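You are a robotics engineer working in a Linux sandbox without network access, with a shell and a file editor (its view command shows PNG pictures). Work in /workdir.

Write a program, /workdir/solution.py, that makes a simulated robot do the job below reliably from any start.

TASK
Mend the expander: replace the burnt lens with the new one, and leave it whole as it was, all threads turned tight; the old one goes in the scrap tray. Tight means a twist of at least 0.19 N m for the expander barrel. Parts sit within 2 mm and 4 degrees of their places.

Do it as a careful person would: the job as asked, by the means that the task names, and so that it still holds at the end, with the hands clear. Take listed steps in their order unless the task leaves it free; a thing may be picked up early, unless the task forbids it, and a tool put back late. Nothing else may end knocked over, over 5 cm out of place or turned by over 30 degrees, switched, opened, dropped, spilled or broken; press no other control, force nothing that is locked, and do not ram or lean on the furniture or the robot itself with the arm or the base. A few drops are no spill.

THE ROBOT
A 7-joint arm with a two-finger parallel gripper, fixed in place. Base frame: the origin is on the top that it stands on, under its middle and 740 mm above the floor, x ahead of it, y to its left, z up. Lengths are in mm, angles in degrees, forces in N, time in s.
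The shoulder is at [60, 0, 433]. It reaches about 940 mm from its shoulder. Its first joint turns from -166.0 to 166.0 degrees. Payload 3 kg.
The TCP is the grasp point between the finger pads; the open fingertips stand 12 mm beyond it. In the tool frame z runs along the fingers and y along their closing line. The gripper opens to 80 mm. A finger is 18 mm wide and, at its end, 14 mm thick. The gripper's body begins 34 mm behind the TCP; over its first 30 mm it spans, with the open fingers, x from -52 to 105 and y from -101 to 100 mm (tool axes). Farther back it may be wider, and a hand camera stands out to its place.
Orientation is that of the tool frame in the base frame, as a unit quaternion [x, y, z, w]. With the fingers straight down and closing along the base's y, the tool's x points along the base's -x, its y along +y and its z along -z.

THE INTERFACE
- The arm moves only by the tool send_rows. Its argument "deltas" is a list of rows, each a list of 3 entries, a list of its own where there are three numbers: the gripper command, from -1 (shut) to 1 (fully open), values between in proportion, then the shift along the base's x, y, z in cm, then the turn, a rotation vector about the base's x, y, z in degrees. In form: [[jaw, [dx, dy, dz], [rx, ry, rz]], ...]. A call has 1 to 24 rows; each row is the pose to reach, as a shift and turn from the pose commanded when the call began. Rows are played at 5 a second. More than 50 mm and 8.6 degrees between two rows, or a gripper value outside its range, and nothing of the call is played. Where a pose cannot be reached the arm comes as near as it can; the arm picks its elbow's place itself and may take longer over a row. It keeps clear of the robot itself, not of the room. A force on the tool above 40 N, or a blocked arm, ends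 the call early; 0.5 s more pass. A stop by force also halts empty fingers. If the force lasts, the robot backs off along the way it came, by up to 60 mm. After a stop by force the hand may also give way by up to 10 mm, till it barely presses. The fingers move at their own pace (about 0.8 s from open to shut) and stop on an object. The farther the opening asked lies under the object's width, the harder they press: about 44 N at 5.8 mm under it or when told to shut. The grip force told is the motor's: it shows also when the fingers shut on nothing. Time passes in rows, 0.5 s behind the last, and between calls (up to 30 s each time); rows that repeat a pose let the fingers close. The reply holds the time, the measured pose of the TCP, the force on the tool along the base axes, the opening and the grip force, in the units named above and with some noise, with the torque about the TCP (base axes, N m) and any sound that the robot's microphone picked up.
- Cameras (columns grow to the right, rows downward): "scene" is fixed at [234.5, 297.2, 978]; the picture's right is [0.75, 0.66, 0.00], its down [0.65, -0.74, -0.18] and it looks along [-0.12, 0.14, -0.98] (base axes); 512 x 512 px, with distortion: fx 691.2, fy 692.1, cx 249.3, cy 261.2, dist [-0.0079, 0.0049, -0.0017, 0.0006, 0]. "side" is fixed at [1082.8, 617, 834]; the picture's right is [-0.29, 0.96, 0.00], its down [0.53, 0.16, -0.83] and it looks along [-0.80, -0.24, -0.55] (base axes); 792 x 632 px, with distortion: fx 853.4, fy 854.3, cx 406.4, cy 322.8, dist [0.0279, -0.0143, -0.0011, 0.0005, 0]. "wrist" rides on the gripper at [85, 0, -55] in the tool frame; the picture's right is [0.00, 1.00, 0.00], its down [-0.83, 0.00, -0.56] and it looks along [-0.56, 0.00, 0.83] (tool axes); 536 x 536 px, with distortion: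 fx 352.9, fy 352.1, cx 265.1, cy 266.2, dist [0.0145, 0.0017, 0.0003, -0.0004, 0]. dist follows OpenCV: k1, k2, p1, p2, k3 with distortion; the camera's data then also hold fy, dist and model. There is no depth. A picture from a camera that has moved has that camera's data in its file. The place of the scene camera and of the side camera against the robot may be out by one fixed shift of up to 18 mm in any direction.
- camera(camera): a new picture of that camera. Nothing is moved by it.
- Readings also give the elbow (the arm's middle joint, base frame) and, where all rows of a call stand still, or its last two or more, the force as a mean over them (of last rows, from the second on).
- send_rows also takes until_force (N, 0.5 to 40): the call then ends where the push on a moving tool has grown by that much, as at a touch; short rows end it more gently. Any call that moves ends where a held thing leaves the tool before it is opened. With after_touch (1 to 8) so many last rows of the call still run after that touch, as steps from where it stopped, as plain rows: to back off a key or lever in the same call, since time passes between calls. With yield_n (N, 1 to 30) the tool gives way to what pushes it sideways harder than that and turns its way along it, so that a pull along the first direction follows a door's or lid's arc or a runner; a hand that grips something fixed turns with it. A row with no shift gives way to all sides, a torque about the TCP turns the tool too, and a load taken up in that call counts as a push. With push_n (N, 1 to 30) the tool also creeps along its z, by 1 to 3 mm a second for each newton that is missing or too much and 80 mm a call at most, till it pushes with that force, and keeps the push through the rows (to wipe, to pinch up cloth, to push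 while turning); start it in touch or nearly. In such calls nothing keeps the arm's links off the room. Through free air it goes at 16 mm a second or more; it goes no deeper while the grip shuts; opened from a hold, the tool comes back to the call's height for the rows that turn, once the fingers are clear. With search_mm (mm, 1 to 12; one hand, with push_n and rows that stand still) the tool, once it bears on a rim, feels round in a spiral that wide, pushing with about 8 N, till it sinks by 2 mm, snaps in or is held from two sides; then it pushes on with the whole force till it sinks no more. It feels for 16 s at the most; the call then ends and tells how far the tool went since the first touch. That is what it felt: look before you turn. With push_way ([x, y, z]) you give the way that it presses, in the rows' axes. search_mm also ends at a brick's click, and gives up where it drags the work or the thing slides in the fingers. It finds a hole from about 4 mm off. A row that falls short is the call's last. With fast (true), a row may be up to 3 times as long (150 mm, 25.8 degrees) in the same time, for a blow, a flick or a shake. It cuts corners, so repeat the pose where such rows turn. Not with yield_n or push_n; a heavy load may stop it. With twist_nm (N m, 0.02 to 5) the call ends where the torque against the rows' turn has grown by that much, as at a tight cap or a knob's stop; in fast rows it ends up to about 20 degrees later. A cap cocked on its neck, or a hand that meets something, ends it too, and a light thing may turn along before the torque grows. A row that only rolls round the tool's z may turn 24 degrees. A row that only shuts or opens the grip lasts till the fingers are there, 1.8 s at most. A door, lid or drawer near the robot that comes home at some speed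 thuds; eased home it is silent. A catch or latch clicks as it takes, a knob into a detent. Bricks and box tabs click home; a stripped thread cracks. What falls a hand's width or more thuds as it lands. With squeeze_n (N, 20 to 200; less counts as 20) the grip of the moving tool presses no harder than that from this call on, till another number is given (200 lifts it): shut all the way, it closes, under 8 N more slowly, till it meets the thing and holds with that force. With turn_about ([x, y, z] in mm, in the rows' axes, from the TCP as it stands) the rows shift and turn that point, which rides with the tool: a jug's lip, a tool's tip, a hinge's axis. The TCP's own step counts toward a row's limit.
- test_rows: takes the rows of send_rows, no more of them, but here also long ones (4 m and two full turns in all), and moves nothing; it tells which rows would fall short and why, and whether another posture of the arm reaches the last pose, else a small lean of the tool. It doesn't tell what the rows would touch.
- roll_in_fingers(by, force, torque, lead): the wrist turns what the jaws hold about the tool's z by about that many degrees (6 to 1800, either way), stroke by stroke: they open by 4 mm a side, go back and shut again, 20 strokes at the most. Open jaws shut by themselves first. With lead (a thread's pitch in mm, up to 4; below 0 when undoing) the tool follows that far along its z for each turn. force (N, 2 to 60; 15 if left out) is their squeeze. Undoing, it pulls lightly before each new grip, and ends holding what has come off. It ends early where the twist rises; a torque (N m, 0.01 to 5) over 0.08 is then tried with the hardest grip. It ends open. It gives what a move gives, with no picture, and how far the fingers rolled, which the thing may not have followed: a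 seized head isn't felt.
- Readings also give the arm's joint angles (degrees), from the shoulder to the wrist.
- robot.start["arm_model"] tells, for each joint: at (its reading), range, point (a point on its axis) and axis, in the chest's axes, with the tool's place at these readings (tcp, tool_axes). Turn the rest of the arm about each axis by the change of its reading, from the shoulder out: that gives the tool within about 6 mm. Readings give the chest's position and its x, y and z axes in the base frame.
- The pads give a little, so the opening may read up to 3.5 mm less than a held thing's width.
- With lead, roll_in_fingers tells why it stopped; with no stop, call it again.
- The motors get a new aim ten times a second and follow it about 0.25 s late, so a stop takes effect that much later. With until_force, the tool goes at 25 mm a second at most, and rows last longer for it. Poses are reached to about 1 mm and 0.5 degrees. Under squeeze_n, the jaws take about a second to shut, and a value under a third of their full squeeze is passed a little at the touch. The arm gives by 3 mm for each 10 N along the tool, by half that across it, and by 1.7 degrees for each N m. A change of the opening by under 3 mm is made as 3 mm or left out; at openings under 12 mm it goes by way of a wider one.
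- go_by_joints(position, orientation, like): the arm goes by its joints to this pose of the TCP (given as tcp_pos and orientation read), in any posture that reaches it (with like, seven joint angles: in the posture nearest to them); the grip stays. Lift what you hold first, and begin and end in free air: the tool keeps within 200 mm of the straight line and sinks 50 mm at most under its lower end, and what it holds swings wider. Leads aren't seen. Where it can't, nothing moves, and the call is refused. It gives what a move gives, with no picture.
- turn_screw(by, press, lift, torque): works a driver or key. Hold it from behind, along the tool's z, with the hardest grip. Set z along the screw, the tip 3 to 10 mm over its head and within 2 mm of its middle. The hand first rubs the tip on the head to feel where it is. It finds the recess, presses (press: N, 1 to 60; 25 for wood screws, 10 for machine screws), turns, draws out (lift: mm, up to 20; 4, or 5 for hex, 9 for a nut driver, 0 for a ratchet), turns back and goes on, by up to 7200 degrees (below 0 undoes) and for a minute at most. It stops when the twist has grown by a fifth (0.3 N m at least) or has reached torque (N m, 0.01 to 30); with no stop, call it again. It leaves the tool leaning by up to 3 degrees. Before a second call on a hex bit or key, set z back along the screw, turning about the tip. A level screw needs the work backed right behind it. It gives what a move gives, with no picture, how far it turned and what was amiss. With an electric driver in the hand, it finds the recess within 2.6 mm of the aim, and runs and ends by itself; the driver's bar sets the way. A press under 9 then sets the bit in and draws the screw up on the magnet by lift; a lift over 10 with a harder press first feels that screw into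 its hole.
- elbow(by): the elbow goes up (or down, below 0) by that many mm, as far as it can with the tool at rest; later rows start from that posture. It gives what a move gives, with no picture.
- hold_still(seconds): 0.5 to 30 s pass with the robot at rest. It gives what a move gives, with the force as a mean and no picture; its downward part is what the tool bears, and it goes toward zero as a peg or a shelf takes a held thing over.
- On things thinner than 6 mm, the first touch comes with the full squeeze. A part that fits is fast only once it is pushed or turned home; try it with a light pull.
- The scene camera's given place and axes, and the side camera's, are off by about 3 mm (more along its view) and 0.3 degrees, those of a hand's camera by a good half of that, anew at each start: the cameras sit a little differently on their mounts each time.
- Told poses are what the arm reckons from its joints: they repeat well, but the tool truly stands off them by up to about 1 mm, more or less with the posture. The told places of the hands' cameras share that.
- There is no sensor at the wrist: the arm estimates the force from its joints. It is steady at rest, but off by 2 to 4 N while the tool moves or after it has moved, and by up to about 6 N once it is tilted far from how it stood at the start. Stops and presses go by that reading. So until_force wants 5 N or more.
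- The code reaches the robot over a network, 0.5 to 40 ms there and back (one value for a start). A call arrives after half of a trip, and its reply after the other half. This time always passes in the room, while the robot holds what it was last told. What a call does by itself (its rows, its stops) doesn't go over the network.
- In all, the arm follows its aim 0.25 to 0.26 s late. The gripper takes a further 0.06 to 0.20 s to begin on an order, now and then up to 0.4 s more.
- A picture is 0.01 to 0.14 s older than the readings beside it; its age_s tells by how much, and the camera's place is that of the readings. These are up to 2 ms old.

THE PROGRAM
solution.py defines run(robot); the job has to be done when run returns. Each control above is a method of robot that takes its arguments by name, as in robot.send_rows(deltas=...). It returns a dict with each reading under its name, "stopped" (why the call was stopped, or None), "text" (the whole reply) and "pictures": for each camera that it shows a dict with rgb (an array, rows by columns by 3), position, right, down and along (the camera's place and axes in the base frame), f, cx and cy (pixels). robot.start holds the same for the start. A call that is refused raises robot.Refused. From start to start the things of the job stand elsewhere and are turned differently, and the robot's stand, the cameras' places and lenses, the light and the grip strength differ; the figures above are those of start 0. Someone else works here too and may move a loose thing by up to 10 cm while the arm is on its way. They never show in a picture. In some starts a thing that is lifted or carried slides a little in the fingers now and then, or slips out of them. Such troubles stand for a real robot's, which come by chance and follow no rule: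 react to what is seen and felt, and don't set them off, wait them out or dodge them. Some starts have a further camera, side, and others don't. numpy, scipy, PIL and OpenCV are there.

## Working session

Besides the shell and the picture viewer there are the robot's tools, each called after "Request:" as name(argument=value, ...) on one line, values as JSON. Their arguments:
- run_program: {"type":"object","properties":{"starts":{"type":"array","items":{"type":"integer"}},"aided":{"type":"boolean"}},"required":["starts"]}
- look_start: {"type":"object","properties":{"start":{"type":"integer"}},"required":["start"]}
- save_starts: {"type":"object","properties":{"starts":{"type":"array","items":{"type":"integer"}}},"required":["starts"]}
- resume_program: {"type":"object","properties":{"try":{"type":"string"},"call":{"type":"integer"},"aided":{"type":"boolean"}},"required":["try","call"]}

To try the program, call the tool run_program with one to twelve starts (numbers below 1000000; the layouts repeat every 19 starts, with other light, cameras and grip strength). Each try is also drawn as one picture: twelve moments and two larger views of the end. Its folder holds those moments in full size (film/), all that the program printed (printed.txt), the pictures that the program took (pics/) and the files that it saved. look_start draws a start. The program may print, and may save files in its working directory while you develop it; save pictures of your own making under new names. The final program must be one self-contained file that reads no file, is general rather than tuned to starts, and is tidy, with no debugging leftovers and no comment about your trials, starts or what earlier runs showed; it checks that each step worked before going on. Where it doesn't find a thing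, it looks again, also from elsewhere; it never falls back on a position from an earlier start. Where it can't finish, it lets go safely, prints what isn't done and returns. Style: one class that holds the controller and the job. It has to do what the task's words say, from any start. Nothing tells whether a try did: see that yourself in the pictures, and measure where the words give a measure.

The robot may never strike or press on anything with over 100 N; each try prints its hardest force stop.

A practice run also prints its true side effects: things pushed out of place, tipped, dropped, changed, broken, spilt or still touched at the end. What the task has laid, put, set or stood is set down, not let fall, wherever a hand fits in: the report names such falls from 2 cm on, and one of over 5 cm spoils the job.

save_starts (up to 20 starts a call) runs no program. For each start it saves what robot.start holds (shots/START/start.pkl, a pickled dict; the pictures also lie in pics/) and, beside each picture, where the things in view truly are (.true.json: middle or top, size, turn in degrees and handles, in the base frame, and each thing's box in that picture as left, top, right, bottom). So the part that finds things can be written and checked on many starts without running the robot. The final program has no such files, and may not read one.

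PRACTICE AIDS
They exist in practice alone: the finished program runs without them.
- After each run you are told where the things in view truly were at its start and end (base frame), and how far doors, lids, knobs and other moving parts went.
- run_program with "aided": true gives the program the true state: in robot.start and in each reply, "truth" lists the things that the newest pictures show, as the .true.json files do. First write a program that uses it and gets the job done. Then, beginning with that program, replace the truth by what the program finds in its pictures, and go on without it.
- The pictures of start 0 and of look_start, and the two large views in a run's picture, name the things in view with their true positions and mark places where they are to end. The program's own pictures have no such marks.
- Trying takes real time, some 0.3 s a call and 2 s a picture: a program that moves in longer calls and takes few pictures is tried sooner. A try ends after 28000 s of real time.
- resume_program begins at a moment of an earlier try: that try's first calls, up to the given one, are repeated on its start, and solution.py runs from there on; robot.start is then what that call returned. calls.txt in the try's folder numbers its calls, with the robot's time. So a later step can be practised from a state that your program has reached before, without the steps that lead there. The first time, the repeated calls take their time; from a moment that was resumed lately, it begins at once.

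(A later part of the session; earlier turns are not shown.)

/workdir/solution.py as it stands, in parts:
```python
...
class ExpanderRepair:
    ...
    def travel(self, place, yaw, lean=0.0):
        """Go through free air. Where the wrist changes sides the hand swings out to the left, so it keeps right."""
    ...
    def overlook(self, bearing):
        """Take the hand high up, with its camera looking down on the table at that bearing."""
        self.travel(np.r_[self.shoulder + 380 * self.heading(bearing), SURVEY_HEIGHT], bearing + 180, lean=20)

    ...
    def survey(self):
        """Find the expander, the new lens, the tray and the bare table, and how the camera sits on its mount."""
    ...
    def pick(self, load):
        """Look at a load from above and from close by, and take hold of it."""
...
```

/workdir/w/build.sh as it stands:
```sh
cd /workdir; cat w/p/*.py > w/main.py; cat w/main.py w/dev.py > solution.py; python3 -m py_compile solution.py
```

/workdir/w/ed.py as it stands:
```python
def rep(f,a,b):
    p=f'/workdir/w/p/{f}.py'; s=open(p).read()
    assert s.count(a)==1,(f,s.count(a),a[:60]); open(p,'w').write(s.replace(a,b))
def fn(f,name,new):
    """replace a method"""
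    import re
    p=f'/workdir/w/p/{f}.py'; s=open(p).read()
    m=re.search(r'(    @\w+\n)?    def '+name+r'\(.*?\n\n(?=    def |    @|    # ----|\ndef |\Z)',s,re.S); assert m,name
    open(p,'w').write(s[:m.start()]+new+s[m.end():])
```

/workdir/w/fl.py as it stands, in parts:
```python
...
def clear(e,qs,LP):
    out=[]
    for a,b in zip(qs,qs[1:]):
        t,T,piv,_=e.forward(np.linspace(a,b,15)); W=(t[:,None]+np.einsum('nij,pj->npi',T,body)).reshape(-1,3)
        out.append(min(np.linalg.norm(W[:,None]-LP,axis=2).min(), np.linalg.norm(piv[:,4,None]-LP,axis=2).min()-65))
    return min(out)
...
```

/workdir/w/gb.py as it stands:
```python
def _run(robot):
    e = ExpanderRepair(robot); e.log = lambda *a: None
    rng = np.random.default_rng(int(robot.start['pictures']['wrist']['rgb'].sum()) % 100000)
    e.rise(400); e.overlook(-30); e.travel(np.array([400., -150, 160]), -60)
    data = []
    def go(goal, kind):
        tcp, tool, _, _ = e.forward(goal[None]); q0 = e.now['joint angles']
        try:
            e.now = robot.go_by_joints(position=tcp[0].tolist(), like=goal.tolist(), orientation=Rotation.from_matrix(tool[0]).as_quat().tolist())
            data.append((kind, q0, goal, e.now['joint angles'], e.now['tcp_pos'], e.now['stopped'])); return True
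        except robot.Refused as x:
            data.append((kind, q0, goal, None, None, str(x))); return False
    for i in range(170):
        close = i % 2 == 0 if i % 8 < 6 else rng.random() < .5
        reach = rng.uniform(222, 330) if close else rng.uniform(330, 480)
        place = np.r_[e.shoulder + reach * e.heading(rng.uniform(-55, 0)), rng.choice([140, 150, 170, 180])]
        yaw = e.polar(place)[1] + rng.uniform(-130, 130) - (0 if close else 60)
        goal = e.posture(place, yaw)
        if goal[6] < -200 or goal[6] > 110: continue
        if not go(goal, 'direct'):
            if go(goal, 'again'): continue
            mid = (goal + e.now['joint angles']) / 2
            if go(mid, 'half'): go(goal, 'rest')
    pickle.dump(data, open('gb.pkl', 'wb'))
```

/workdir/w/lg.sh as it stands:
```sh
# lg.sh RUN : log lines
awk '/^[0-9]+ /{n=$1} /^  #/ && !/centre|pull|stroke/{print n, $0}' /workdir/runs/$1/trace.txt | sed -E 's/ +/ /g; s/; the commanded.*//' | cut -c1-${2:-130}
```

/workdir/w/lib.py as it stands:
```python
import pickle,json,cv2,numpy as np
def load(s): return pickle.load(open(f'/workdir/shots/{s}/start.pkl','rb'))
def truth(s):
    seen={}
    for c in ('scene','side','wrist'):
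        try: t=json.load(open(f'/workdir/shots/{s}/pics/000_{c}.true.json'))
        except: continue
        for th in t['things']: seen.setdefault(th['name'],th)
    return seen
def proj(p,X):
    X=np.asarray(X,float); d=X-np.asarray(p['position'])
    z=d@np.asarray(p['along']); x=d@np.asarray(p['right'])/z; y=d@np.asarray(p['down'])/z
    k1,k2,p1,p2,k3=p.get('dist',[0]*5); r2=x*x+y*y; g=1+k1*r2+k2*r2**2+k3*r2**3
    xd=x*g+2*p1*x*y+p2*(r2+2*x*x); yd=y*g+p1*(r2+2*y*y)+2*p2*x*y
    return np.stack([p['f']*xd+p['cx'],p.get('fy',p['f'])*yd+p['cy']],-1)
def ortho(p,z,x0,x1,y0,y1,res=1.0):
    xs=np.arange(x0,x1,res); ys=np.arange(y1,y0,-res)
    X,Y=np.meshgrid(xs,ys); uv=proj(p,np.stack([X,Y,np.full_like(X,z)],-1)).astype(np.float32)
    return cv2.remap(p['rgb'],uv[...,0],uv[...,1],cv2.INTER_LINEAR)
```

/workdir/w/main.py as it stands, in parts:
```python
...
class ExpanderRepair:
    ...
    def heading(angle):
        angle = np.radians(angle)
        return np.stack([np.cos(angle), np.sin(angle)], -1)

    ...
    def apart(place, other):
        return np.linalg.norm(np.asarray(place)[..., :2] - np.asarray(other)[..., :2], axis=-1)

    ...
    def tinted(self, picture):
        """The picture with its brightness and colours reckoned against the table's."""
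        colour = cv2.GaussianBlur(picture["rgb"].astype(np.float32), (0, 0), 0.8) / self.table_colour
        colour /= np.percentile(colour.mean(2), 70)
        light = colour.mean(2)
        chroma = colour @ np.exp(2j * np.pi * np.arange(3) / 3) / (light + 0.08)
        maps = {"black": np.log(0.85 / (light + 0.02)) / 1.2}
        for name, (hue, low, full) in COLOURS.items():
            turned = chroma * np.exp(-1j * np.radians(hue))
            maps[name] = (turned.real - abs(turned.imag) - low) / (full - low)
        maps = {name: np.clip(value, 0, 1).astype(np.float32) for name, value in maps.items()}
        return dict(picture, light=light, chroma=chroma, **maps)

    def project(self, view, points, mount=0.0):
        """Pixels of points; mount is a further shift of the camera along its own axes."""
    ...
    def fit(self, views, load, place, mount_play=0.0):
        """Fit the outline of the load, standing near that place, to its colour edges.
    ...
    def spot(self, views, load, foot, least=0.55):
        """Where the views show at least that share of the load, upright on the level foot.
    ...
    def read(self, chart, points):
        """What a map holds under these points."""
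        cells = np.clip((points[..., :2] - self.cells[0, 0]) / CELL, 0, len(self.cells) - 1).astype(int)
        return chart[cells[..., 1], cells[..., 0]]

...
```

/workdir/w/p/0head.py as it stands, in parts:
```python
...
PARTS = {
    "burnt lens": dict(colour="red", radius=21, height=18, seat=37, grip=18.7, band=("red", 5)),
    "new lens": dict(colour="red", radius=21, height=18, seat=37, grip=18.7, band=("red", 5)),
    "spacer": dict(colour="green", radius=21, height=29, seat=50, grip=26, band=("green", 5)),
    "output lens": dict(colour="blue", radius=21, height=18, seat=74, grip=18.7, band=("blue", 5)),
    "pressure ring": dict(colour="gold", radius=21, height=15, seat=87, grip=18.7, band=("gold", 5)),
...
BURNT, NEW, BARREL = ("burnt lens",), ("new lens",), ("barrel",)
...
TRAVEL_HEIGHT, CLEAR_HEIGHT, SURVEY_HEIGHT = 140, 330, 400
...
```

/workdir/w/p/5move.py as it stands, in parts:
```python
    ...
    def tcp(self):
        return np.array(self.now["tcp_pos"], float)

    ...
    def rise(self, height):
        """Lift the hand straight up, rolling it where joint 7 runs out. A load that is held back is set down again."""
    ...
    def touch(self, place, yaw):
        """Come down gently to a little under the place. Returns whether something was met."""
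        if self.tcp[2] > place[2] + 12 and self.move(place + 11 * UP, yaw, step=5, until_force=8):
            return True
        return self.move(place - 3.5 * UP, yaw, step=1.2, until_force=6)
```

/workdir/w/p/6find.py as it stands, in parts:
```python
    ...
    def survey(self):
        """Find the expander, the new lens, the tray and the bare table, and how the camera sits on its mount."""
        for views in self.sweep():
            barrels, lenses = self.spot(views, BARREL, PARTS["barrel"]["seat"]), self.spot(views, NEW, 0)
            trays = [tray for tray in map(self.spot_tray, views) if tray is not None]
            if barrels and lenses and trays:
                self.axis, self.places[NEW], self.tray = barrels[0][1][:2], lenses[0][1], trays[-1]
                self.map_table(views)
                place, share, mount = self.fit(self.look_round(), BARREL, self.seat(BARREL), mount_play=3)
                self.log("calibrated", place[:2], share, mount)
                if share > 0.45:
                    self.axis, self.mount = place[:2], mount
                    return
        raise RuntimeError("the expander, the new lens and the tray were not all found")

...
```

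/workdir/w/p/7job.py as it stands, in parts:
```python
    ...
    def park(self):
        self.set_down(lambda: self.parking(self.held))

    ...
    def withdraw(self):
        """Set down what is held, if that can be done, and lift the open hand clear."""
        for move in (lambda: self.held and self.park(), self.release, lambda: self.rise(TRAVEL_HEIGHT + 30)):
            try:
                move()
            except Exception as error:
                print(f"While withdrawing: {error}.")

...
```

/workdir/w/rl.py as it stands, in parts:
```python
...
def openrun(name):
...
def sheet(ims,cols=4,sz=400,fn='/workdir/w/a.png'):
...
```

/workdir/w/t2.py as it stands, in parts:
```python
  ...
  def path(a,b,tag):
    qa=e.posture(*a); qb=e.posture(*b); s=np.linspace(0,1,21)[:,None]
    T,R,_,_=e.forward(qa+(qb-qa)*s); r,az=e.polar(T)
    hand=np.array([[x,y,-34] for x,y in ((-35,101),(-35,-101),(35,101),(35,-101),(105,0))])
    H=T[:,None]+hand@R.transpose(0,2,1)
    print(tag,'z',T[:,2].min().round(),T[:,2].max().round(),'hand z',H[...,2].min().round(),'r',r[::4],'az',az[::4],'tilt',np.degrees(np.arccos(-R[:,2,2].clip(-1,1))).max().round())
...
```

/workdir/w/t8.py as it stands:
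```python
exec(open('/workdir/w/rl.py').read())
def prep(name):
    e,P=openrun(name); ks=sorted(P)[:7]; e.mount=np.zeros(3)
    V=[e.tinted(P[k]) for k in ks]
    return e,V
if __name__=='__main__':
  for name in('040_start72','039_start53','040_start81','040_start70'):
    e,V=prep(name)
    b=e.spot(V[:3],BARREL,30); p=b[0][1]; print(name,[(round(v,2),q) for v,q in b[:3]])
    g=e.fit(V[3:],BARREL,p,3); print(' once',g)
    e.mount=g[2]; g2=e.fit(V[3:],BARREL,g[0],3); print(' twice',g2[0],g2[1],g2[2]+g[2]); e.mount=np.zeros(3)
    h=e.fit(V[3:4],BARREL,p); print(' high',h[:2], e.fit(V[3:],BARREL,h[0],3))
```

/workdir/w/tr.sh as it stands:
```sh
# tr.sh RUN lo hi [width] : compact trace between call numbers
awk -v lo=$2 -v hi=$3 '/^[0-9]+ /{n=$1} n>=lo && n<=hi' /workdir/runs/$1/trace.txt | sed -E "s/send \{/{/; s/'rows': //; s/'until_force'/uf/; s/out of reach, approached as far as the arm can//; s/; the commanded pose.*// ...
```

View /workdir/w/a.png

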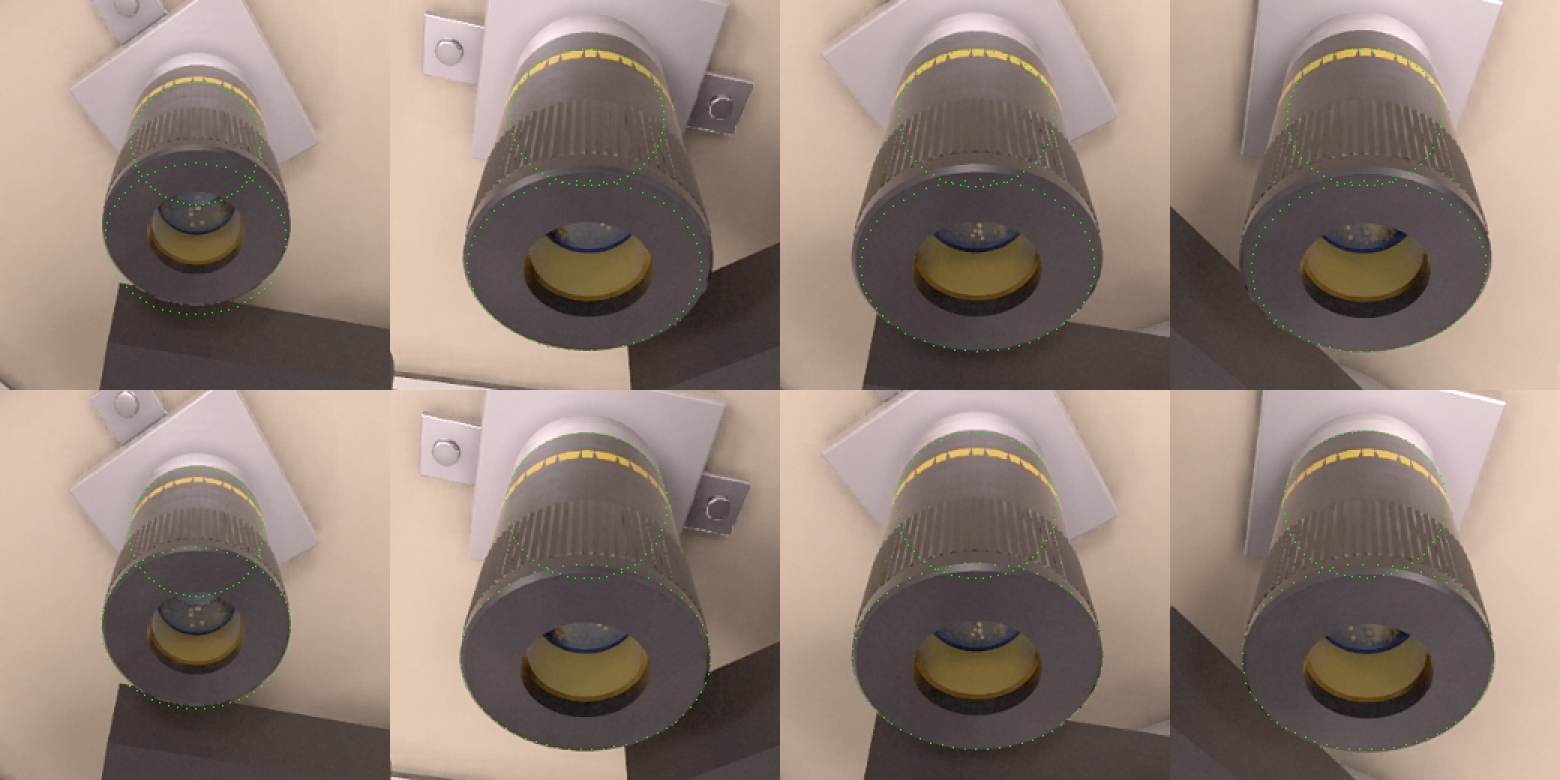

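```bash
cd /workdir; cat > w/t9.py <<'E'
exec(open('/workdir/w/t8.py').read().split("if __name__")[0])
from multiprocessing import Pool
AX={0:(94,302),8:(94,302),9:(94,302),5:(129,267),12:(153,330),15:(200,196),3:(280,147),7:(280,97),18:(280,97),2:(280,47),10:(280,47),13:(280,47)}
def job(name):
    e,V=prep(name); ax=np.r_[AX.get(int(name.split('start')[1])%19,(97,-280)),30.]
    out=[]
    for mode in range(3):
        W=[dict(v) for v in V]
        for v in W:
            if mode==1: v['black']=cv2.morphologyEx(v['black'],cv2.MORPH_CLOSE,np.ones((9,9),np.uint8))
            if mode==2: v['black']=np.maximum(v['black'],np.minimum(cv2.dilate(v['yellow'],np.ones((3,3),np.uint8)),cv2.morphologyEx(v['black'],cv2.MORPH_CLOSE,np.ones((11,11),np.uint8))))
        b=e.spot(W[:3],BARREL,30); G=[e.fit(W[3:],BARREL,ax+np.r_[6*e.heading(a),0],3) for a in range(0,360,60)]
        sh=np.array([g[1] for g in G]); g=G[sh.argmax()]
        out+=[b[0][0],e.apart(b[0][1],ax),sh.max(),(sh<sh.max()-0.08).sum(),e.apart(g[0],ax),g[2][2]]
    return out
names=[os.path.basename(d) for d in sorted(glob.glob('/workdir/runs/0[34][890]_start*')) if d[14:17] in('038','039','040')]
A=np.array(Pool(4).map(job,names)).reshape(len(names),3,6)
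for m in range(3): print(m,'votes min',A[:,m,0].min().round(2),'spot err',np.percentile(A[:,m,1],[50,100]),'share',np.percentile(A[:,m,2],[0,50]),'bad starts',A[:,m,3].sum(),'axis err',np.percentile(A[:,m,4],[50,100]),'mount z',A[:,m,5].mean().round(2))
E
nproc; python3 w/t9.py
```

```text
2multiprocessing.pool.RemoteTraceback: 
"""
Traceback (most recent call last):
  File "/workdir/w/t9.py", line 14, in job
    out+=[b[0][0],e.apart(b[0][1],ax),sh.max(),(sh<sh.max()-0.08).sum(),e.apart(g[0],ax),g[2][2]]
          ~^^^
IndexError: list index out of range
"""

The above exception was the direct cause of the following exception:

Traceback (most recent call last):
  File "/workdir/w/t9.py", line 17, in <module>
    A=np.array(Pool(4).map(job,names)).reshape(len(names),3,6)
               ~~~~~~~~~~~^^^^^^^^^^^
IndexError: list index out of range
```

```bash
cd /workdir; sed -i 's/b=e.spot(W\[:3\],BARREL,30);/b=e.spot(W[:3],BARREL,30) or [(0,ax+99)];/' w/t9.py; echo "print([(n,a) for n,a in zip(names,A[:,:,0]) if a.min()<1.5])" >> w/t9.py; python3 w/t9.py
```

```text
0 votes min 0.0 spot err [  2.17 140.01] share [0.67 0.89] bad starts 17.0 axis err [0.68 1.35] mount z -2.43
1 votes min 0.0 spot err [  2.46 140.01] share [0.59 0.87] bad starts 0.0 axis err [0.67 1.41] mount z -2.55
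2 votes min 0.0 spot err [  2.17 140.01] share [0.67 0.89] bad starts 0.0 axis err [0.67 1.35] mount z -2.42
[('038_start9', array([1.37, 1.32, 1.37])), ('039_start49', array([2.05, 0.  , 2.05])), ('039_start62', array([1.56, 1.37, 1.56])), ('039_start66', array([0., 0., 0.])), ('040_start67', array([1.98, 1.34, 1.98])), ('040_start79', array([1.34, 1.85, 1.34])), ('040_start81', array([1.96, 1.26, 1.96])), ('040_start85', array([0., 0., 0.]))]
```

```bash
cd /workdir/w; cat > e.py <<'E'
from ed import *
rep('2see','''        return dict(picture, light''','''        band = np.minimum(cv2.dilate(maps["yellow"], np.ones((3, 3), np.uint8)),
                          cv2.morphologyEx(maps["black"], cv2.MORPH_CLOSE, np.ones((11, 11), np.uint8)))
        maps["black"] = np.maximum(maps["black"], band)    # the barrel's yellow band is no edge of it
        return dict(picture, light''')
E
python3 e.py; sh build.sh; cd ..; cat > w/t9.py <<'E'
exec(open('/workdir/w/t8.py').read().split("if __name__")[0])
ims=[]
for name,ax in(('040_start85',(94,302)),('040_start81',(129,267)),('040_start79',(280,147))):
    e,V=prep(name); ax=np.r_[ax,30.]
    for v in V[:4]:
        b=e.spot([v],BARREL,30,0.3); g=e.fit([v],BARREL,ax)
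        print(name,'true start',g[0][:2],round(g[1],2),'| finds',[(round(float(s),2),p[:2].round()) for s,p in b][:4])
        c=e.project(v,ax+[0,0,40]).astype(int); ims.append((name[4:],np.pad(v['rgb'],((90,90),(90,90),(0,0)))[c[1]:c[1]+180,c[0]:c[0]+180]))
sheet(ims,cols=4,sz=300)
E
python3 w/t9.py
```

```text
040_start85 true start [ 94.64 300.95] 0.67 | finds [(0.67, array([ 95., 301.])), (0.36, array([-56., 450.])), (0.33, array([ 41., 658.]))]
040_start85 true start [ 92.91 301.28] 0.42 | finds [(0.5, array([-200.,  601.])), (0.43, array([-56., 454.])), (0.34, array([220., 639.]))]
040_start85 true start [ 95.47 300.9 ] 0.35 | finds [(0.38, array([-388.,  525.])), (0.3, array([-76., 441.]))]
040_start85 true start [ 96.44 301.26] 0.3 | finds [(0.36, array([-421.,  520.]))]
040_start81 true start [130.49 263.83] 0.67 | finds [(0.67, array([130., 264.])), (0.46, array([667., 189.])), (0.44, array([681., 214.])), (0.4, array([433., 540.]))]
040_start81 true start [130.52 264.97] 0.62 | finds [(0.62, array([131., 265.])), (0.57, array([178., 619.])), (0.43, array([552., 428.])), (0.43, array([548., 401.]))]
040_start81 true start [128.09 265.73] 0.68 | finds [(0.68, array([128., 266.])), (0.4, array([363., 479.])), (0.4, array([  5., 453.])), (0.39, array([-47., 648.]))]
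040_start81 true start [128.79 265.53] 0.43 | finds [(0.43, array([129., 266.])), (0.32, array([ 23., 161.]))]
040_start79 true start [275.06 147.39] 0.55 | finds [(0.55, array([275., 147.])), (0.39, array([ 648., -338.]))]
040_start79 true start [279.24 144.23] 0.69 | finds [(0.69, array([279., 144.])), (0.38, array([730., -93.])), (0.35, array([639., 336.])), (0.31, array([603., 335.]))]
040_start79 true start [280.32 144.88] 0.65 | finds [(0.65, array([280., 145.])), (0.38, array([472., 528.])), (0.31, array([361., 540.]))]
040_start79 true start [280.18 148.19] 0.79 | finds [(0.79, array([280., 148.]))]
```

View /workdir/w/a.png

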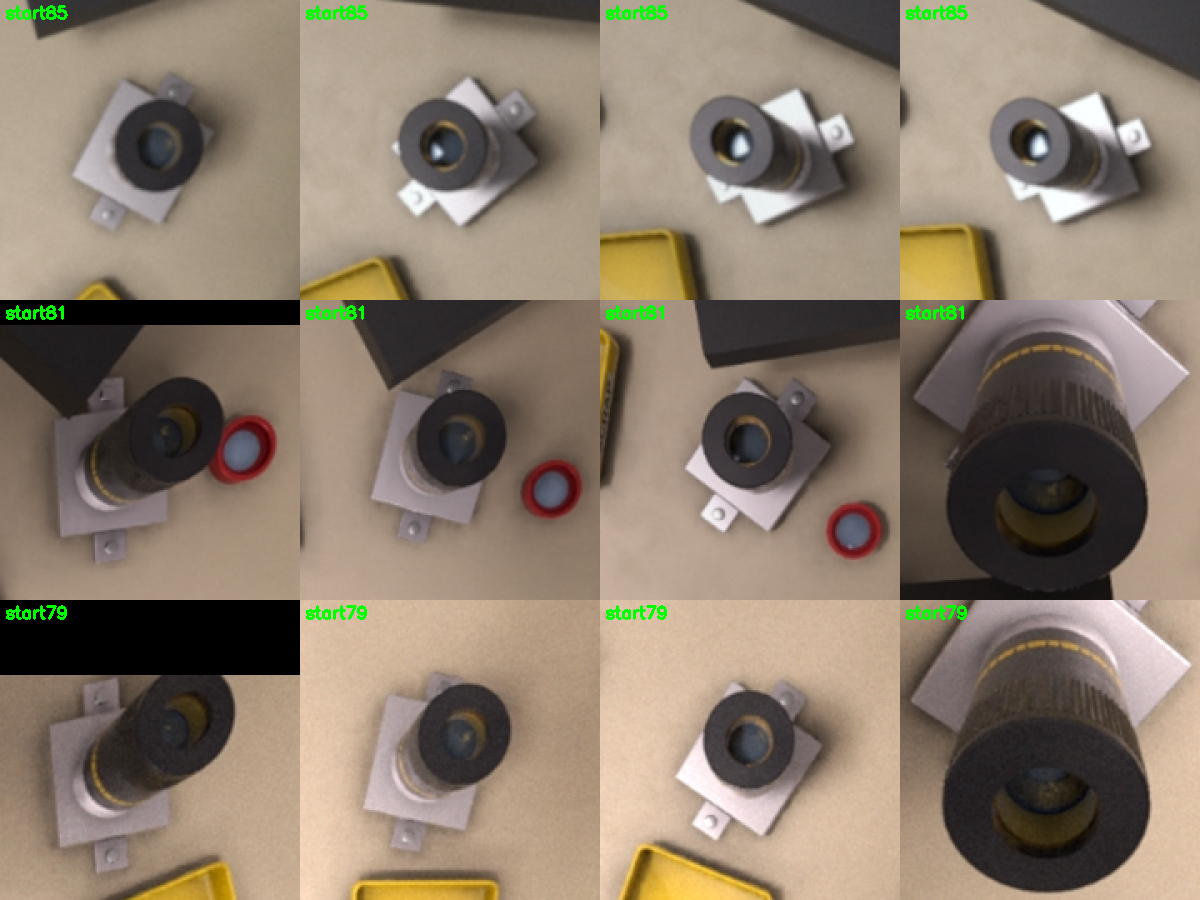

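```bash
cd /workdir; cat > w/t9.py <<'E'
exec(open('/workdir/w/rl.py').read())
from multiprocessing import Pool
AX={0:(94,302),8:(94,302),9:(94,302),5:(129,267),12:(153,330),15:(200,196),3:(280,147),7:(280,97),18:(280,97),2:(280,47),10:(280,47),13:(280,47)}
MODES=[(0.85,1.2),(1.0,1.35),(1.2,1.5),(1.2,1.2)]
def black(v,ref,sc):
    b=np.clip(np.log(ref/(v['light']+0.02))/sc,0,1).astype(np.float32)
    return np.maximum(b,np.minimum(cv2.dilate(v['yellow'],np.ones((3,3),np.uint8)),cv2.morphologyEx(b,cv2.MORPH_CLOSE,np.ones((11,11),np.uint8))))
def job(name):
    e,P=openrun(name); ks=sorted(P); e.mount=np.zeros(3); ax=np.r_[AX.get(int(name.split('start')[1])%19,(97,-280)),30.]
    V=[e.tinted(P[k]) for k in ks[:3]]; low=[k for k in ks if P[k]['last']['tcp_pos'][2]<250][:4]; C=[e.tinted(P[k]) for k in low]
    out=[]
    for m in MODES:
        for v in V+C: v['black']=black(v,*m)
        b=e.spot(V,BARREL,30,0.42)
        g=e.fit(C,BARREL,ax+[3,3,0],3)
        out+=[max([0]+[s for s,p in b if e.apart(p,ax)<12]),max([0]+[s for s,p in b if e.apart(p,ax)>=20]),g[1],e.apart(g[0],ax),g[2][2]]
    return out
names=[os.path.basename(d) for d in sorted(glob.glob('/workdir/runs/0[34][0-9]_start*')) if d[14:17] in('038','039','040')]
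A=np.array(Pool(2).map(job,names)).reshape(len(names),len(MODES),-1)
for i,m in enumerate(MODES): print(m,'true',np.sort(A[:,i,0])[:6],np.median(A[:,i,0]).round(2),'false',np.sort(A[:,i,1])[-4:],'margin',np.sort(A[:,i,0]-A[:,i,1])[:3],'share',np.percentile(A[:,i,2],[0,50]),'err',np.percentile(A[:,i,3],[50,100]),A[:,i,4].mean().round(2))
E
python3 w/t9.py
```

```text
(0.85, 1.2) true [0.   0.   1.37 1.56 1.71 1.72] 2.06 false [0. 0. 0. 0.] margin [0.   0.   1.37] share [0.67 0.89] err [0.67 1.35] -2.46
(1.0, 1.35) true [0.   0.   1.48 1.75 1.83 1.93] 2.22 false [0. 0. 0. 0.] margin [0.   0.   1.48] share [0.69 0.92] err [0.67 1.32] -2.31
(1.2, 1.5) true [1.3  1.3  1.83 1.93 2.07 2.16] 2.31 false [0. 0. 0. 0.] margin [1.3  1.3  1.83] share [0.71 0.92] err [0.69 1.3 ] -2.17
(1.2, 1.2) true [1.29 1.3  1.63 1.66 1.89 1.92] 2.36 false [0. 0. 0. 0.] margin [1.29 1.3  1.63] share [0.67 0.92] err [0.7  1.34] -1.82
```

```bash
cd /workdir/w; cat > e.py <<'E'
from ed import *
rep('2see','np.log(0.85 / (light + 0.02)) / 1.2','np.log(1.2 / (light + 0.02)) / 1.5')
rep('6find','''            barrels, lenses = self.spot(views, BARREL, PARTS["barrel"]["seat"]), self.spot(views, NEW, 0)
''','''            barrels, lenses = self.spot(views, BARREL, PARTS["barrel"]["seat"], 0.42), self.spot(views, NEW, 0)
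''')
rep('6find','''                if share > 0.45:
                    self.axis''','''                if share > 0.55:
                    self.axis''')
E
python3 e.py; sh build.sh; cd ..; for r in 76 79; do sh w/lg.sh 040_start$r 150 | sed -n '2,22p' | grep -v "Trace\|seated"; done; grep -h "left the tool" runs/03[3-9]*/trace.txt runs/040*/trace.txt | sed -E "s/.*rows': \(([0-9]+), -1.0, (\[[^]]*\]).* p(\[[^]]*\]).*stopped in (row [0-9]+).*/\1 \2 \3 \4/" | cut -c1-80
```

```text
80 # hold barrel 1.25 [ 0. 0. -56.8]
82 # lowered barrel [224. 188.21 0. ] -0.5
91 # inspect spacer [ 93.98 302.03 50. ] [0.03 0.64 0. ] 1.0
95 # MISHAP the spacer has slipped out of the fingers
106 # stock ('burnt lens', 'spacer', 'output lens', 'pressure ring') {('new lens',): array([234.42, 337.44, 0. ]), ('barrel',): array([226.31, 189.91,
112 # inspect spacer [ 93.98 302.03 50. ] [1.16 1.32 0. ] 1.0
91 # hold barrel -0.5 [ 0. 0. -58.5]
93 # lowered barrel [428.2 55.88 0. ] -0.4
103 # inspect spacer [279.68 146.85 50. ] [ 0.48 -0.21 0. ] 1.0
107 # MISHAP the spacer has slipped out of the fingers
118 # stock ('burnt lens', 'spacer', 'output lens', 'pressure ring') {('new lens',): array([296.36, -6.62, 0. ]), ('barrel',): array([429.49, 56.69, 0
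124 # inspect spacer [279.68 146.85 50. ] [ 0.05 -0.58 0. ] 1.0
143 # hold spacer -1.0 [ 0.04 0. -26.2 ]
145 # lowered spacer [524.2 -40.12 0. ] -0.2
155 # inspect burnt lens [279.68 146.85 37. ] [ 0.2 -0.44 0. ] 1.0
181 # hold burnt lens -2.5 [ -0.01 0. -18.2 ]
183 # lowered burnt lens [409.66 175.31 4. ] -0.0
193 # inspect new lens [297.58 -5.92 0. ] [-0.63 -0.1 0. ] 1.0
200 # hold new lens -1.25 [ 0.16 0. -19.1 ]
202 # lowered new lens [279.68 146.85 37. ] -0.3
213 # inspect spacer [525.61 -40.87 0. ] [-0.33 -0.69 0. ] 1.0
2 [-0.5, -1.7, 0.0] [279.9, 47.0, 123.7] row 1
2 [-3.5, -1.8, 0.0] [280.0, 47.2, 117.5] row 1
4 [0.0, 0.0, 72.0] [94.1, 302.1, 141.7] row 4
4 [0.0, 0.0, 72.0] [279.9, 147.4, 147.1] row 4
```

```bash
cd /workdir/w; cat > e.py <<'E'
from ed import *
fn('7job','withdraw','''    def withdraw(self):
        """Set down what is held, at a free spot or else straight below, and lift the open hand clear."""
        for move in (lambda: self.held and self.park(),
                     lambda: self.held and self.touch(np.r_[self.tcp[:2], -self.hang[2]], self.yaw),
                     self.release, lambda: self.rise(TRAVEL_HEIGHT + 30)):
            try:
                move()
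            except Exception as error:
                print(f"While withdrawing: {error}.")

''')
E
python3 e.py; sh build.sh
```

```text
(no output)
```

Request:
run_program(starts=[21,68,70,71,72,76,79,81,83,62])

```text
start 21: the program ran to its end; ended at 167 s after 157 calls; force stops 0; side effects: none; picture: runs/043_start21/film.png
truly, at the start (base frame, mm): new lens middle [262.0, -25.0, 9.0], turned 94.0 degrees; output lens middle [280.0, 47.0, 83.0], turned 0.0 degrees; pressure ring middle [280.0, 47.0, 95.0], turned 0.0 degrees; expander barrel middle [280.0, 47.0, 69.0], turned 0.0 degrees; exp scrap top [495.0, 92.0, 4.0], turned -2.0 degrees; expander leaflet middle [165.0, 327.0, 133.0], turned -12.0 degrees; slotted post middle [635.0, 157.0, 55.0], turned -2.0 degrees; scrap tray middle [495.0, 92.0, 13.0], turned -2.0 degrees
truly, at the end (base frame, mm): new lens middle [261.0, -25.0, 9.0], turned 94.0 degrees; spacer tube middle [302.0, -31.0, 21.0], turned -141.0 degrees; output lens middle [316.0, -47.0, 21.0], turned -148.0 degrees; pressure ring middle [330.0, -74.0, 8.0], turned -50.0 degrees; expander barrel middle [369.0, -112.0, 39.0], turned 7.0 degrees; burnt lens middle [280.0, 47.0, 46.0], turned 0.0 degrees; exp scrap top [495.0, 92.0, 4.0], turned -2.0 degrees; scrap tray middle [495.0, 92.0, 13.0], turned -2.0 degrees; expander leaflet middle [165.0, 327.0, 133.0], turned -12.0 degrees; slotted post middle [635.0, 157.0, 55.0], turned -2.0 degrees; guard roof middle [670.0, 12.0, 16.0], turned 0.0 degrees
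Stopped: the hand has no room for the spacer.
While withdrawing: the hand has no room for the spacer.
Not done: the burnt lens is not in the scrap tray; the new lens is not fitted; the expander is not whole; the barrel has not been tightened.

start 68: the program ran to its end; ended at 164 s after 157 calls; force stops 0; side effects: none; picture: runs/043_start68/film.png
truly, at the start (base frame, mm): new lens middle [168.0, -356.0, 9.0], turned -170.0 degrees; output lens middle [97.0, -280.0, 83.0], turned -90.0 degrees; pressure ring middle [97.0, -280.0, 95.0], turned -90.0 degrees; expander barrel middle [97.0, -280.0, 69.0], turned -90.0 degrees; exp scrap top [30.0, -448.0, 4.0], turned -21.0 degrees; expander leaflet middle [337.0, -291.0, 133.0], turned -97.0 degrees
truly, at the end (base frame, mm): new lens middle [168.0, -356.0, 9.0], turned -170.0 degrees; spacer tube middle [-13.0, -250.0, 21.0], turned 33.0 degrees; output lens middle [35.0, -258.0, 21.0], turned -37.0 degrees; pressure ring middle [102.0, -106.0, 8.0], turned 31.0 degrees; expander barrel middle [-40.0, -305.0, 39.0], turned -82.0 degrees; burnt lens middle [97.0, -280.0, 46.0], turned -90.0 degrees; exp scrap top [30.0, -448.0, 4.0], turned -21.0 degrees; scrap tray middle [30.0, -448.0, 13.0], turned -21.0 degrees; expander leaflet middle [337.0, -291.0, 133.0], turned -97.0 degrees; guard roof middle [62.0, -670.0, 16.0], turned -90.0 degrees; slotted post middle [207.0, -635.0, 55.0], turned -92.0 degrees
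Stopped: the hand has no room for the spacer.
While withdrawing: the hand has no room for the spacer.
Not done: the burnt lens is not in the scrap tray; the new lens is not fitted; the expander is not whole; the barrel has not been tightened.

start 70: the program ran to its end; ended at 164 s after 154 calls; force stops 2, the hardest at 40 N; side effects: none; picture: runs/043_start70/film.png
truly, at the start (base frame, mm): new lens middle [441.0, -29.0, 9.0], turned 178.0 degrees; output lens middle [280.0, 47.0, 83.0], turned 0.0 degrees; pressure ring middle [280.0, 47.0, 95.0], turned 0.0 degrees; expander barrel middle [280.0, 47.0, 69.0], turned 0.0 degrees; exp scrap top [401.0, 124.0, 4.0], turned -67.0 degrees; expander leaflet middle [409.0, 341.0, 133.0], turned 6.0 degrees; scrap tray middle [401.0, 124.0, 13.0], turned -67.0 degrees; slotted post middle [635.0, 157.0, 55.0], turned -2.0 degrees
truly, at the end (base frame, mm): new lens middle [441.0, -29.0, 9.0], turned 178.0 degrees; spacer tube middle [282.0, -30.0, 15.0], turned -18.0 degrees; output lens middle [281.0, -30.0, 33.0], turned -18.0 degrees; pressure ring middle [281.0, -30.0, 45.0], turned -17.0 degrees; expander barrel middle [311.0, -92.0, 39.0], turned 12.0 degrees; burnt lens middle [280.0, 47.0, 46.0], turned 0.0 degrees; exp scrap top [401.0, 124.0, 4.0], turned -67.0 degrees; scrap tray middle [401.0, 124.0, 13.0], turned -67.0 degrees; expander leaflet middle [409.0, 341.0, 133.0], turned 6.0 degrees; slotted post middle [635.0, 157.0, 55.0], turned -2.0 degrees; guard roof middle [670.0, 12.0, 16.0], turned 0.0 degrees
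Stopped: the hand has no room for the spacer.
While withdrawing: the hand has no room for the spacer.
  ! 152 send 43 row 23: the force on the tool passed its limi []
  ! 153 send 42 row 1: the force on the tool passed its limit []
Not done: the burnt lens is not in the scrap tray; the new lens is not fitted; the expander is not whole; the barrel has not been tightened.

start 71: the program ran to its end; ended at 166 s after 167 calls; force stops 0; side effects: none; picture: runs/043_start71/film.png
truly, at the start (base frame, mm): new lens middle [38.0, -449.0, 9.0], turned 152.0 degrees; output lens middle [97.0, -280.0, 83.0], turned -90.0 degrees; pressure ring middle [97.0, -280.0, 95.0], turned -90.0 degrees; expander barrel middle [97.0, -280.0, 69.0], turned -90.0 degrees; exp scrap top [206.0, -402.0, 4.0], turned -53.0 degrees; guard roof middle [62.0, -670.0, 16.0], turned -90.0 degrees; slotted post middle [207.0, -635.0, 55.0], turned -92.0 degrees; scrap tray middle [206.0, -402.0, 13.0], turned -53.0 degrees
truly, at the end (base frame, mm): new lens middle [38.0, -449.0, 9.0], turned 152.0 degrees; spacer tube middle [-132.0, -206.0, 15.0], turned -140.0 degrees; output lens middle [-131.0, -206.0, 33.0], turned -140.0 degrees; pressure ring middle [-131.0, -206.0, 45.0], turned -140.0 degrees; expander barrel middle [-40.0, -256.0, 39.0], turned -103.0 degrees; burnt lens middle [97.0, -280.0, 46.0], turned -90.0 degrees; exp scrap top [206.0, -402.0, 4.0], turned -53.0 degrees; scrap tray middle [206.0, -402.0, 13.0], turned -53.0 degrees
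Stopped: the hand has no room for the spacer.
While withdrawing: the hand has no room for the spacer.
  ! 165 send 61  he arm would meet the robot's body; short by 5.0 mm and 0.0 degrees)"]
Not done: the burnt lens is not in the scrap tray; the new lens is not fitted; the expander is not whole; the barrel has not been tightened.

start 72: the program ran to its end; ended at 190 s after 190 calls; force stops 0; side effects: none; picture: runs/043_start72/film.png
truly, at the start (base frame, mm): new lens middle [384.0, 212.0, 9.0], turned -87.0 degrees; output lens middle [200.0, 196.0, 83.0], turned 45.0 degrees; pressure ring middle [200.0, 196.0, 95.0], turned 45.0 degrees; expander barrel middle [200.0, 196.0, 69.0], turned 45.0 degrees; exp scrap top [305.0, 326.0, 4.0], turned -137.0 degrees; expander leaflet middle [61.0, 472.0, 133.0], turned 44.0 degrees; scrap tray middle [305.0, 326.0, 13.0], turned -137.0 degrees; slotted post middle [373.0, 525.0, 55.0], turned 43.0 degrees; guard roof middle [501.0, 447.0, 16.0], turned 45.0 degrees; beam dump middle [437.0, 588.0, 18.0], turned 45.0 degrees
truly, at the end (base frame, mm): new lens middle [384.0, 212.0, 9.0], turned -87.0 degrees; spacer tube middle [281.0, 95.0, 92.0], turned 13.0 degrees; output lens middle [281.0, 95.0, 110.0], turned 13.0 degrees; pressure ring middle [281.0, 95.0, 122.0], turned 13.0 degrees; expander barrel middle [297.0, 91.0, 39.0], turned 95.0 degrees; burnt lens middle [200.0, 196.0, 46.0], turned 45.0 degrees; exp scrap top [305.0, 326.0, 4.0], turned -137.0 degrees; scrap tray middle [305.0, 326.0, 13.0], turned -137.0 degrees; expander leaflet middle [61.0, 472.0, 133.0], turned 44.0 degrees; guard roof middle [501.0, 447.0, 16.0], turned 45.0 degrees
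Stopped: the hand has no room for the spacer.
While withdrawing: the hand has no room for the spacer.
Not done: the burnt lens is not in the scrap tray; the new lens is not fitted; the expander is not whole; the barrel has not been tightened.

start 76: the program ran to its end; ended at 174 s after 177 calls; force stops 0; side effects: exp spacer on the floor; exp front on the floor; exp ring on the floor; picture: runs/043_start76/film.png
truly, at the start (base frame, mm): new lens middle [234.0, 335.0, 9.0], turned 35.0 degrees; output lens middle [94.0, 302.0, 83.0], turned 45.0 degrees; pressure ring middle [94.0, 302.0, 95.0], turned 45.0 degrees; expander barrel middle [94.0, 302.0, 69.0], turned 45.0 degrees; exp scrap top [122.0, 473.0, 4.0], turned 52.0 degrees; slotted post middle [267.0, 631.0, 55.0], turned 43.0 degrees; guard roof middle [394.0, 553.0, 16.0], turned 45.0 degrees; scrap tray middle [122.0, 473.0, 13.0], turned 52.0 degrees; beam dump middle [331.0, 694.0, 18.0], turned 45.0 degrees; knurled nut middle [569.0, 586.0, 15.0], turned 45.0 degrees
truly, at the end (base frame, mm): new lens middle [234.0, 335.0, 9.0], turned 35.0 degrees; output lens middle [367.0, -4.0, -707.0], turned -39.0 degrees; pressure ring middle [367.0, -4.0, -704.0], turned -39.0 degrees; expander barrel middle [224.0, 188.0, 39.0], turned 25.0 degrees; burnt lens middle [94.0, 302.0, 46.0], turned 45.0 degrees; exp scrap top [122.0, 473.0, 4.0], turned 52.0 degrees
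Stopped: the hand has no room for the spacer.
While withdrawing: the hand has no room for the spacer.
  ! 176 send 22  ['heard: thud, thud']
Not done: the burnt lens is not in the scrap tray; the new lens is not fitted; the expander is not whole; the barrel has not been tightened.

start 79: the program ran to its end; ended at 151 s after 153 calls; force stops 0; side effects: exp barrel on the floor; picture: runs/043_start79/film.png
truly, at the start (base frame, mm): new lens middle [297.0, -6.0, 9.0], turned 123.0 degrees; output lens middle [280.0, 147.0, 83.0], turned 0.0 degrees; pressure ring middle [280.0, 147.0, 95.0], turned 0.0 degrees; expander barrel middle [280.0, 147.0, 69.0], turned 0.0 degrees; exp scrap top [411.0, 175.0, 4.0], turned -78.0 degrees; scrap tray middle [411.0, 175.0, 13.0], turned -78.0 degrees; slotted post middle [635.0, 257.0, 55.0], turned -2.0 degrees; guard roof middle [670.0, 112.0, 16.0], turned 0.0 degrees
truly, at the end (base frame, mm): new lens middle [297.0, -6.0, 9.0], turned 123.0 degrees; pressure ring middle [280.0, 147.0, 95.0], turned 0.0 degrees; expander barrel middle [280.0, -143.0, -701.0], turned -26.0 degrees; exp scrap top [411.0, 175.0, 4.0], turned -78.0 degrees; scrap tray middle [411.0, 175.0, 13.0], turned -78.0 degrees
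Stopped: the hand has no room for the barrel.
While withdrawing: the hand has no room for the barrel.
  ! 152 send 53  ['heard: thud, thud']
Not done: the burnt lens is not in the scrap tray; the new lens is not fitted; the expander is not whole; the barrel has not been tightened.

start 81: the program ran to its end; ended at 171 s after 174 calls; force stops 0; side effects: exp barrel on the floor; picture: runs/043_start81/film.png
truly, at the start (base frame, mm): new lens middle [64.0, 331.0, 9.0], turned -2.0 degrees; output lens middle [129.0, 267.0, 83.0], turned 45.0 degrees; pressure ring middle [129.0, 267.0, 95.0], turned 45.0 degrees; expander barrel middle [129.0, 267.0, 69.0], turned 45.0 degrees; exp scrap top [282.0, 204.0, 4.0], turned -112.0 degrees; scrap tray middle [282.0, 204.0, 13.0], turned -112.0 degrees; slotted post middle [303.0, 595.0, 55.0], turned 43.0 degrees; guard roof middle [430.0, 518.0, 16.0], turned 45.0 degrees
truly, at the end (base frame, mm): new lens middle [64.0, 331.0, 9.0], turned -2.0 degrees; pressure ring middle [129.0, 267.0, 95.0], turned 45.0 degrees; expander barrel middle [370.0, 353.0, -654.0], turned -7.0 degrees; exp scrap top [282.0, 206.0, 4.0], turned -113.0 degrees; scrap tray middle [282.0, 206.0, 13.0], turned -113.0 degrees; guard roof middle [430.0, 518.0, 16.0], turned 45.0 degrees
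Stopped: the hand has no room for the barrel.
While withdrawing: the hand has no room for the barrel.
  ! 174 send 170  ['heard: thud, thud']
Not done: the burnt lens is not in the scrap tray; the new lens is not fitted; the expander is not whole; the barrel has not been tightened.

start 83: the program ran to its end; ended at 145 s after 145 calls; force stops 0; side effects: none; picture: runs/043_start83/film.png
truly, at the start (base frame, mm): new lens middle [347.0, -17.0, 9.0], turned 150.0 degrees; output lens middle [280.0, 97.0, 83.0], turned 0.0 degrees; pressure ring middle [280.0, 97.0, 95.0], turned 0.0 degrees; expander barrel middle [280.0, 97.0, 69.0], turned 0.0 degrees; exp scrap top [419.0, 124.0, 4.0], turned 118.0 degrees; expander leaflet middle [304.0, 388.0, 133.0], turned 1.0 degrees; scrap tray middle [419.0, 124.0, 13.0], turned 118.0 degrees
truly, at the end (base frame, mm): new lens middle [347.0, -17.0, 9.0], turned 150.0 degrees; spacer tube middle [280.0, 97.0, 65.0], turned 0.0 degrees; output lens middle [280.0, 97.0, 83.0], turned 0.0 degrees; pressure ring middle [280.0, 97.0, 95.0], turned 0.0 degrees; expander barrel middle [276.0, -99.0, 39.0], turned -9.0 degrees; burnt lens middle [280.0, 97.0, 46.0], turned 0.0 degrees; exp scrap top [419.0, 124.0, 4.0], turned 118.0 degrees; scrap tray middle [419.0, 124.0, 13.0], turned 118.0 degrees
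Stopped: the hand has no room for the barrel.
While withdrawing: the hand has no room for the barrel.
Not done: the burnt lens is not in the scrap tray; the new lens is not fitted; the expander is not whole; the barrel has not been tightened.

start 62: the program ran to its end; ended at 164 s after 174 calls; force stops 0; side effects: none; picture: runs/043_start62/film.png
truly, at the start (base frame, mm): new lens middle [64.0, 331.0, 9.0], turned -2.0 degrees; output lens middle [129.0, 267.0, 83.0], turned 45.0 degrees; pressure ring middle [129.0, 267.0, 95.0], turned 45.0 degrees; expander barrel middle [129.0, 267.0, 69.0], turned 45.0 degrees; exp scrap top [282.0, 204.0, 4.0], turned -112.0 degrees; expander leaflet middle [-78.0, 443.0, 133.0], turned 54.0 degrees
truly, at the end (base frame, mm): new lens middle [64.0, 331.0, 9.0], turned -2.0 degrees; output lens middle [129.0, 267.0, 83.0], turned 45.0 degrees; pressure ring middle [129.0, 267.0, 95.0], turned 45.0 degrees; expander barrel middle [208.0, 92.0, 27.0], turned 169.0 degrees; exp scrap top [282.0, 207.0, 4.0], turned -112.0 degrees; scrap tray middle [282.0, 207.0, 13.0], turned -112.0 degrees
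Stopped: the hand has no room for the barrel.
While withdrawing: the hand has no room for the barrel.
Not done: the burnt lens is not in the scrap tray; the new lens is not fitted; the expander is not whole; the barrel has not been tightened.
```

```bash
cd /workdir; sh w/tr.sh 043_start83 76 92 170 | sed -E 's/R[0-9]+ //; s/np.float64//; s/ F\[[^]]*\]//'; python3 - <<'E'
s=open('/workdir/w/gb.py').read()
s=s.replace("e.rise(400); e.overlook(-30); e.travel(np.array([400., -150, 160]), -60)","e.move(np.r_[e.tcp[:2], 330], e.yaw); e.survey(); e.pick(NEW); e.rise(150); e.held = None")
s=s.replace("range(170)","range(130)").replace("rng.uniform(-55, 0)","rng.uniform(-35, 5)")
s=s.replace("""            if go(goal, 'again'): continue
            mid = (goal + e.now['joint angles']) / 2
            if go(mid, 'half'): go(goal, 'rest')
""","""            q0 = np.array(e.now['joint angles']); at = 0
            for _ in range(5):
                for share in (1, .75, .5, .35, .2)[at == 0:]:
                    s = at + share * (1 - at)
                    if go(q0 + s * (goal - q0), 'part'): at = s; break
                else: break
                if at == 1: break
        if e.now['width'] < 30: break
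""")
open('/workdir/w/gb.py','w').write(s)
E
sh w/build.sh; cat w/gb.py >> solution.py
```

```text
76 go_b {} t126.3 p[293.5,54.7,180.4] yaw 16.1 tilt 0.4 w53.0 23.1 q[50,12,-46,155,-149,-18,-41]  
77 go_by_joints REFUSED it found no way there; nothing moved
78 go_by_joints REFUSED it found no way there; nothing moved
79 go_by_joints REFUSED it found no way there; nothing moved
80 go_by_joints REFUSED it found no way there; nothing moved
81 go_b {} t127.3 p[297.9,19.9,180.1] yaw 7.9 tilt 0.3 w53.0 22.7 q[43,12,-48,155,-147,-18,-43]  
82 go_by_joints REFUSED it found no way there; nothing moved
83 go_by_joints REFUSED it found no way there; nothing moved
84 go_by_joints REFUSED it found no way there; nothing moved
85 go_by_joints REFUSED it found no way there; nothing moved
86 go_b {} t128.2 p[298.6,-8.8,181.0] yaw 1.1 tilt 0.3 w53.0 23.2 q[38,13,-50,156,-146,-18,-44]  
87 go_by_joints REFUSED it found no way there; nothing moved
88 go_by_joints REFUSED it found no way there; nothing moved
89 go_by_joints REFUSED it found no way there; nothing moved
90 go_by_joints REFUSED it found no way there; nothing moved
91 go_b {} t129.0 p[296.0,-32.6,181.0] yaw -4.5 tilt 0.4 w53.0 23.0 q[33,13,-52,156,-145,-19,-46]  
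92 go_by_joints REFUSED it found no way there; nothing moved
```

Request:
run_program(starts=[10,13,29])

```text
start 10: the program ran to its end; ended at 677 s after 751 calls; force stops 0; side effects: exp lens is still touched; picture: runs/044_start10/film.png
truly, at the start (base frame, mm): new lens middle [378.0, -21.0, 9.0], turned 133.0 degrees; output lens middle [280.0, 47.0, 83.0], turned 0.0 degrees; pressure ring middle [280.0, 47.0, 95.0], turned 0.0 degrees; expander barrel middle [280.0, 47.0, 69.0], turned 0.0 degrees; exp scrap top [496.0, 13.0, 4.0], turned -84.0 degrees; scrap tray middle [496.0, 13.0, 13.0], turned -84.0 degrees; guard roof middle [670.0, 12.0, 16.0], turned 0.0 degrees
truly, at the end (base frame, mm): new lens middle [302.0, -160.0, 140.0], turned 150.0 degrees; output lens middle [280.0, 47.0, 83.0], turned 0.0 degrees; pressure ring middle [280.0, 47.0, 95.0], turned 0.0 degrees; expander barrel middle [280.0, 47.0, 69.0], turned 0.0 degrees; exp scrap top [496.0, 13.0, 4.0], turned -84.0 degrees; scrap tray middle [496.0, 13.0, 13.0], turned -84.0 degrees; guard roof middle [670.0, 12.0, 16.0], turned 0.0 degrees; expander leaflet middle [258.0, 286.0, 133.0], turned -13.0 degrees

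start 13: the program ran to its end; ended at 144 s after 136 calls; force stops 0; side effects: none; picture: runs/044_start13/film.png
truly, at the start (base frame, mm): new lens middle [441.0, -29.0, 9.0], turned 178.0 degrees; output lens middle [280.0, 47.0, 83.0], turned 0.0 degrees; pressure ring middle [280.0, 47.0, 95.0], turned 0.0 degrees; expander barrel middle [280.0, 47.0, 69.0], turned 0.0 degrees; exp scrap top [401.0, 124.0, 4.0], turned -67.0 degrees; slotted post middle [635.0, 157.0, 55.0], turned -2.0 degrees; scrap tray middle [401.0, 124.0, 13.0], turned -67.0 degrees; expander leaflet middle [409.0, 341.0, 133.0], turned 6.0 degrees; guard roof middle [670.0, 12.0, 16.0], turned 0.0 degrees; beam dump middle [725.0, 157.0, 18.0], turned 0.0 degrees
truly, at the end (base frame, mm): new lens middle [422.0, -78.0, 13.0], turned 136.0 degrees; output lens middle [280.0, 47.0, 83.0], turned 0.0 degrees; pressure ring middle [280.0, 47.0, 95.0], turned 0.0 degrees; expander barrel middle [280.0, 47.0, 69.0], turned 0.0 degrees; exp scrap top [401.0, 124.0, 4.0], turned -67.0 degrees; scrap tray middle [401.0, 124.0, 13.0], turned -67.0 degrees; slotted post middle [635.0, 157.0, 55.0], turned -2.0 degrees; guard roof middle [670.0, 12.0, 16.0], turned 0.0 degrees; expander leaflet middle [409.0, 341.0, 133.0], turned 6.0 degrees; beam dump middle [725.0, 157.0, 18.0], turned 0.0 degrees
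  ! 136 go_b 158 the held thing left the tool; the commanded p ['heard: thud']

start 29: the program ran to its end; ended at 627 s after 684 calls; force stops 0; side effects: exp lens is still touched; picture: runs/044_start29/film.png
truly, at the start (base frame, mm): new lens middle [378.0, -21.0, 9.0], turned 133.0 degrees; output lens middle [280.0, 47.0, 83.0], turned 0.0 degrees; pressure ring middle [280.0, 47.0, 95.0], turned 0.0 degrees; expander barrel middle [280.0, 47.0, 69.0], turned 0.0 degrees; exp scrap top [496.0, 13.0, 4.0], turned -84.0 degrees; scrap tray middle [496.0, 13.0, 13.0], turned -84.0 degrees
truly, at the end (base frame, mm): new lens middle [384.0, -123.0, 171.0], turned 42.0 degrees; output lens middle [280.0, 47.0, 83.0], turned 0.0 degrees; pressure ring middle [280.0, 47.0, 95.0], turned 0.0 degrees; expander barrel middle [280.0, 47.0, 69.0], turned 0.0 degrees; exp scrap top [496.0, 13.0, 4.0], turned -84.0 degrees; scrap tray middle [496.0, 13.0, 13.0], turned -84.0 degrees; guard roof middle [670.0, 12.0, 16.0], turned 0.0 degrees; slotted post middle [635.0, 157.0, 55.0], turned -2.0 degrees; expander leaflet middle [258.0, 286.0, 133.0], turned -13.0 degrees
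```

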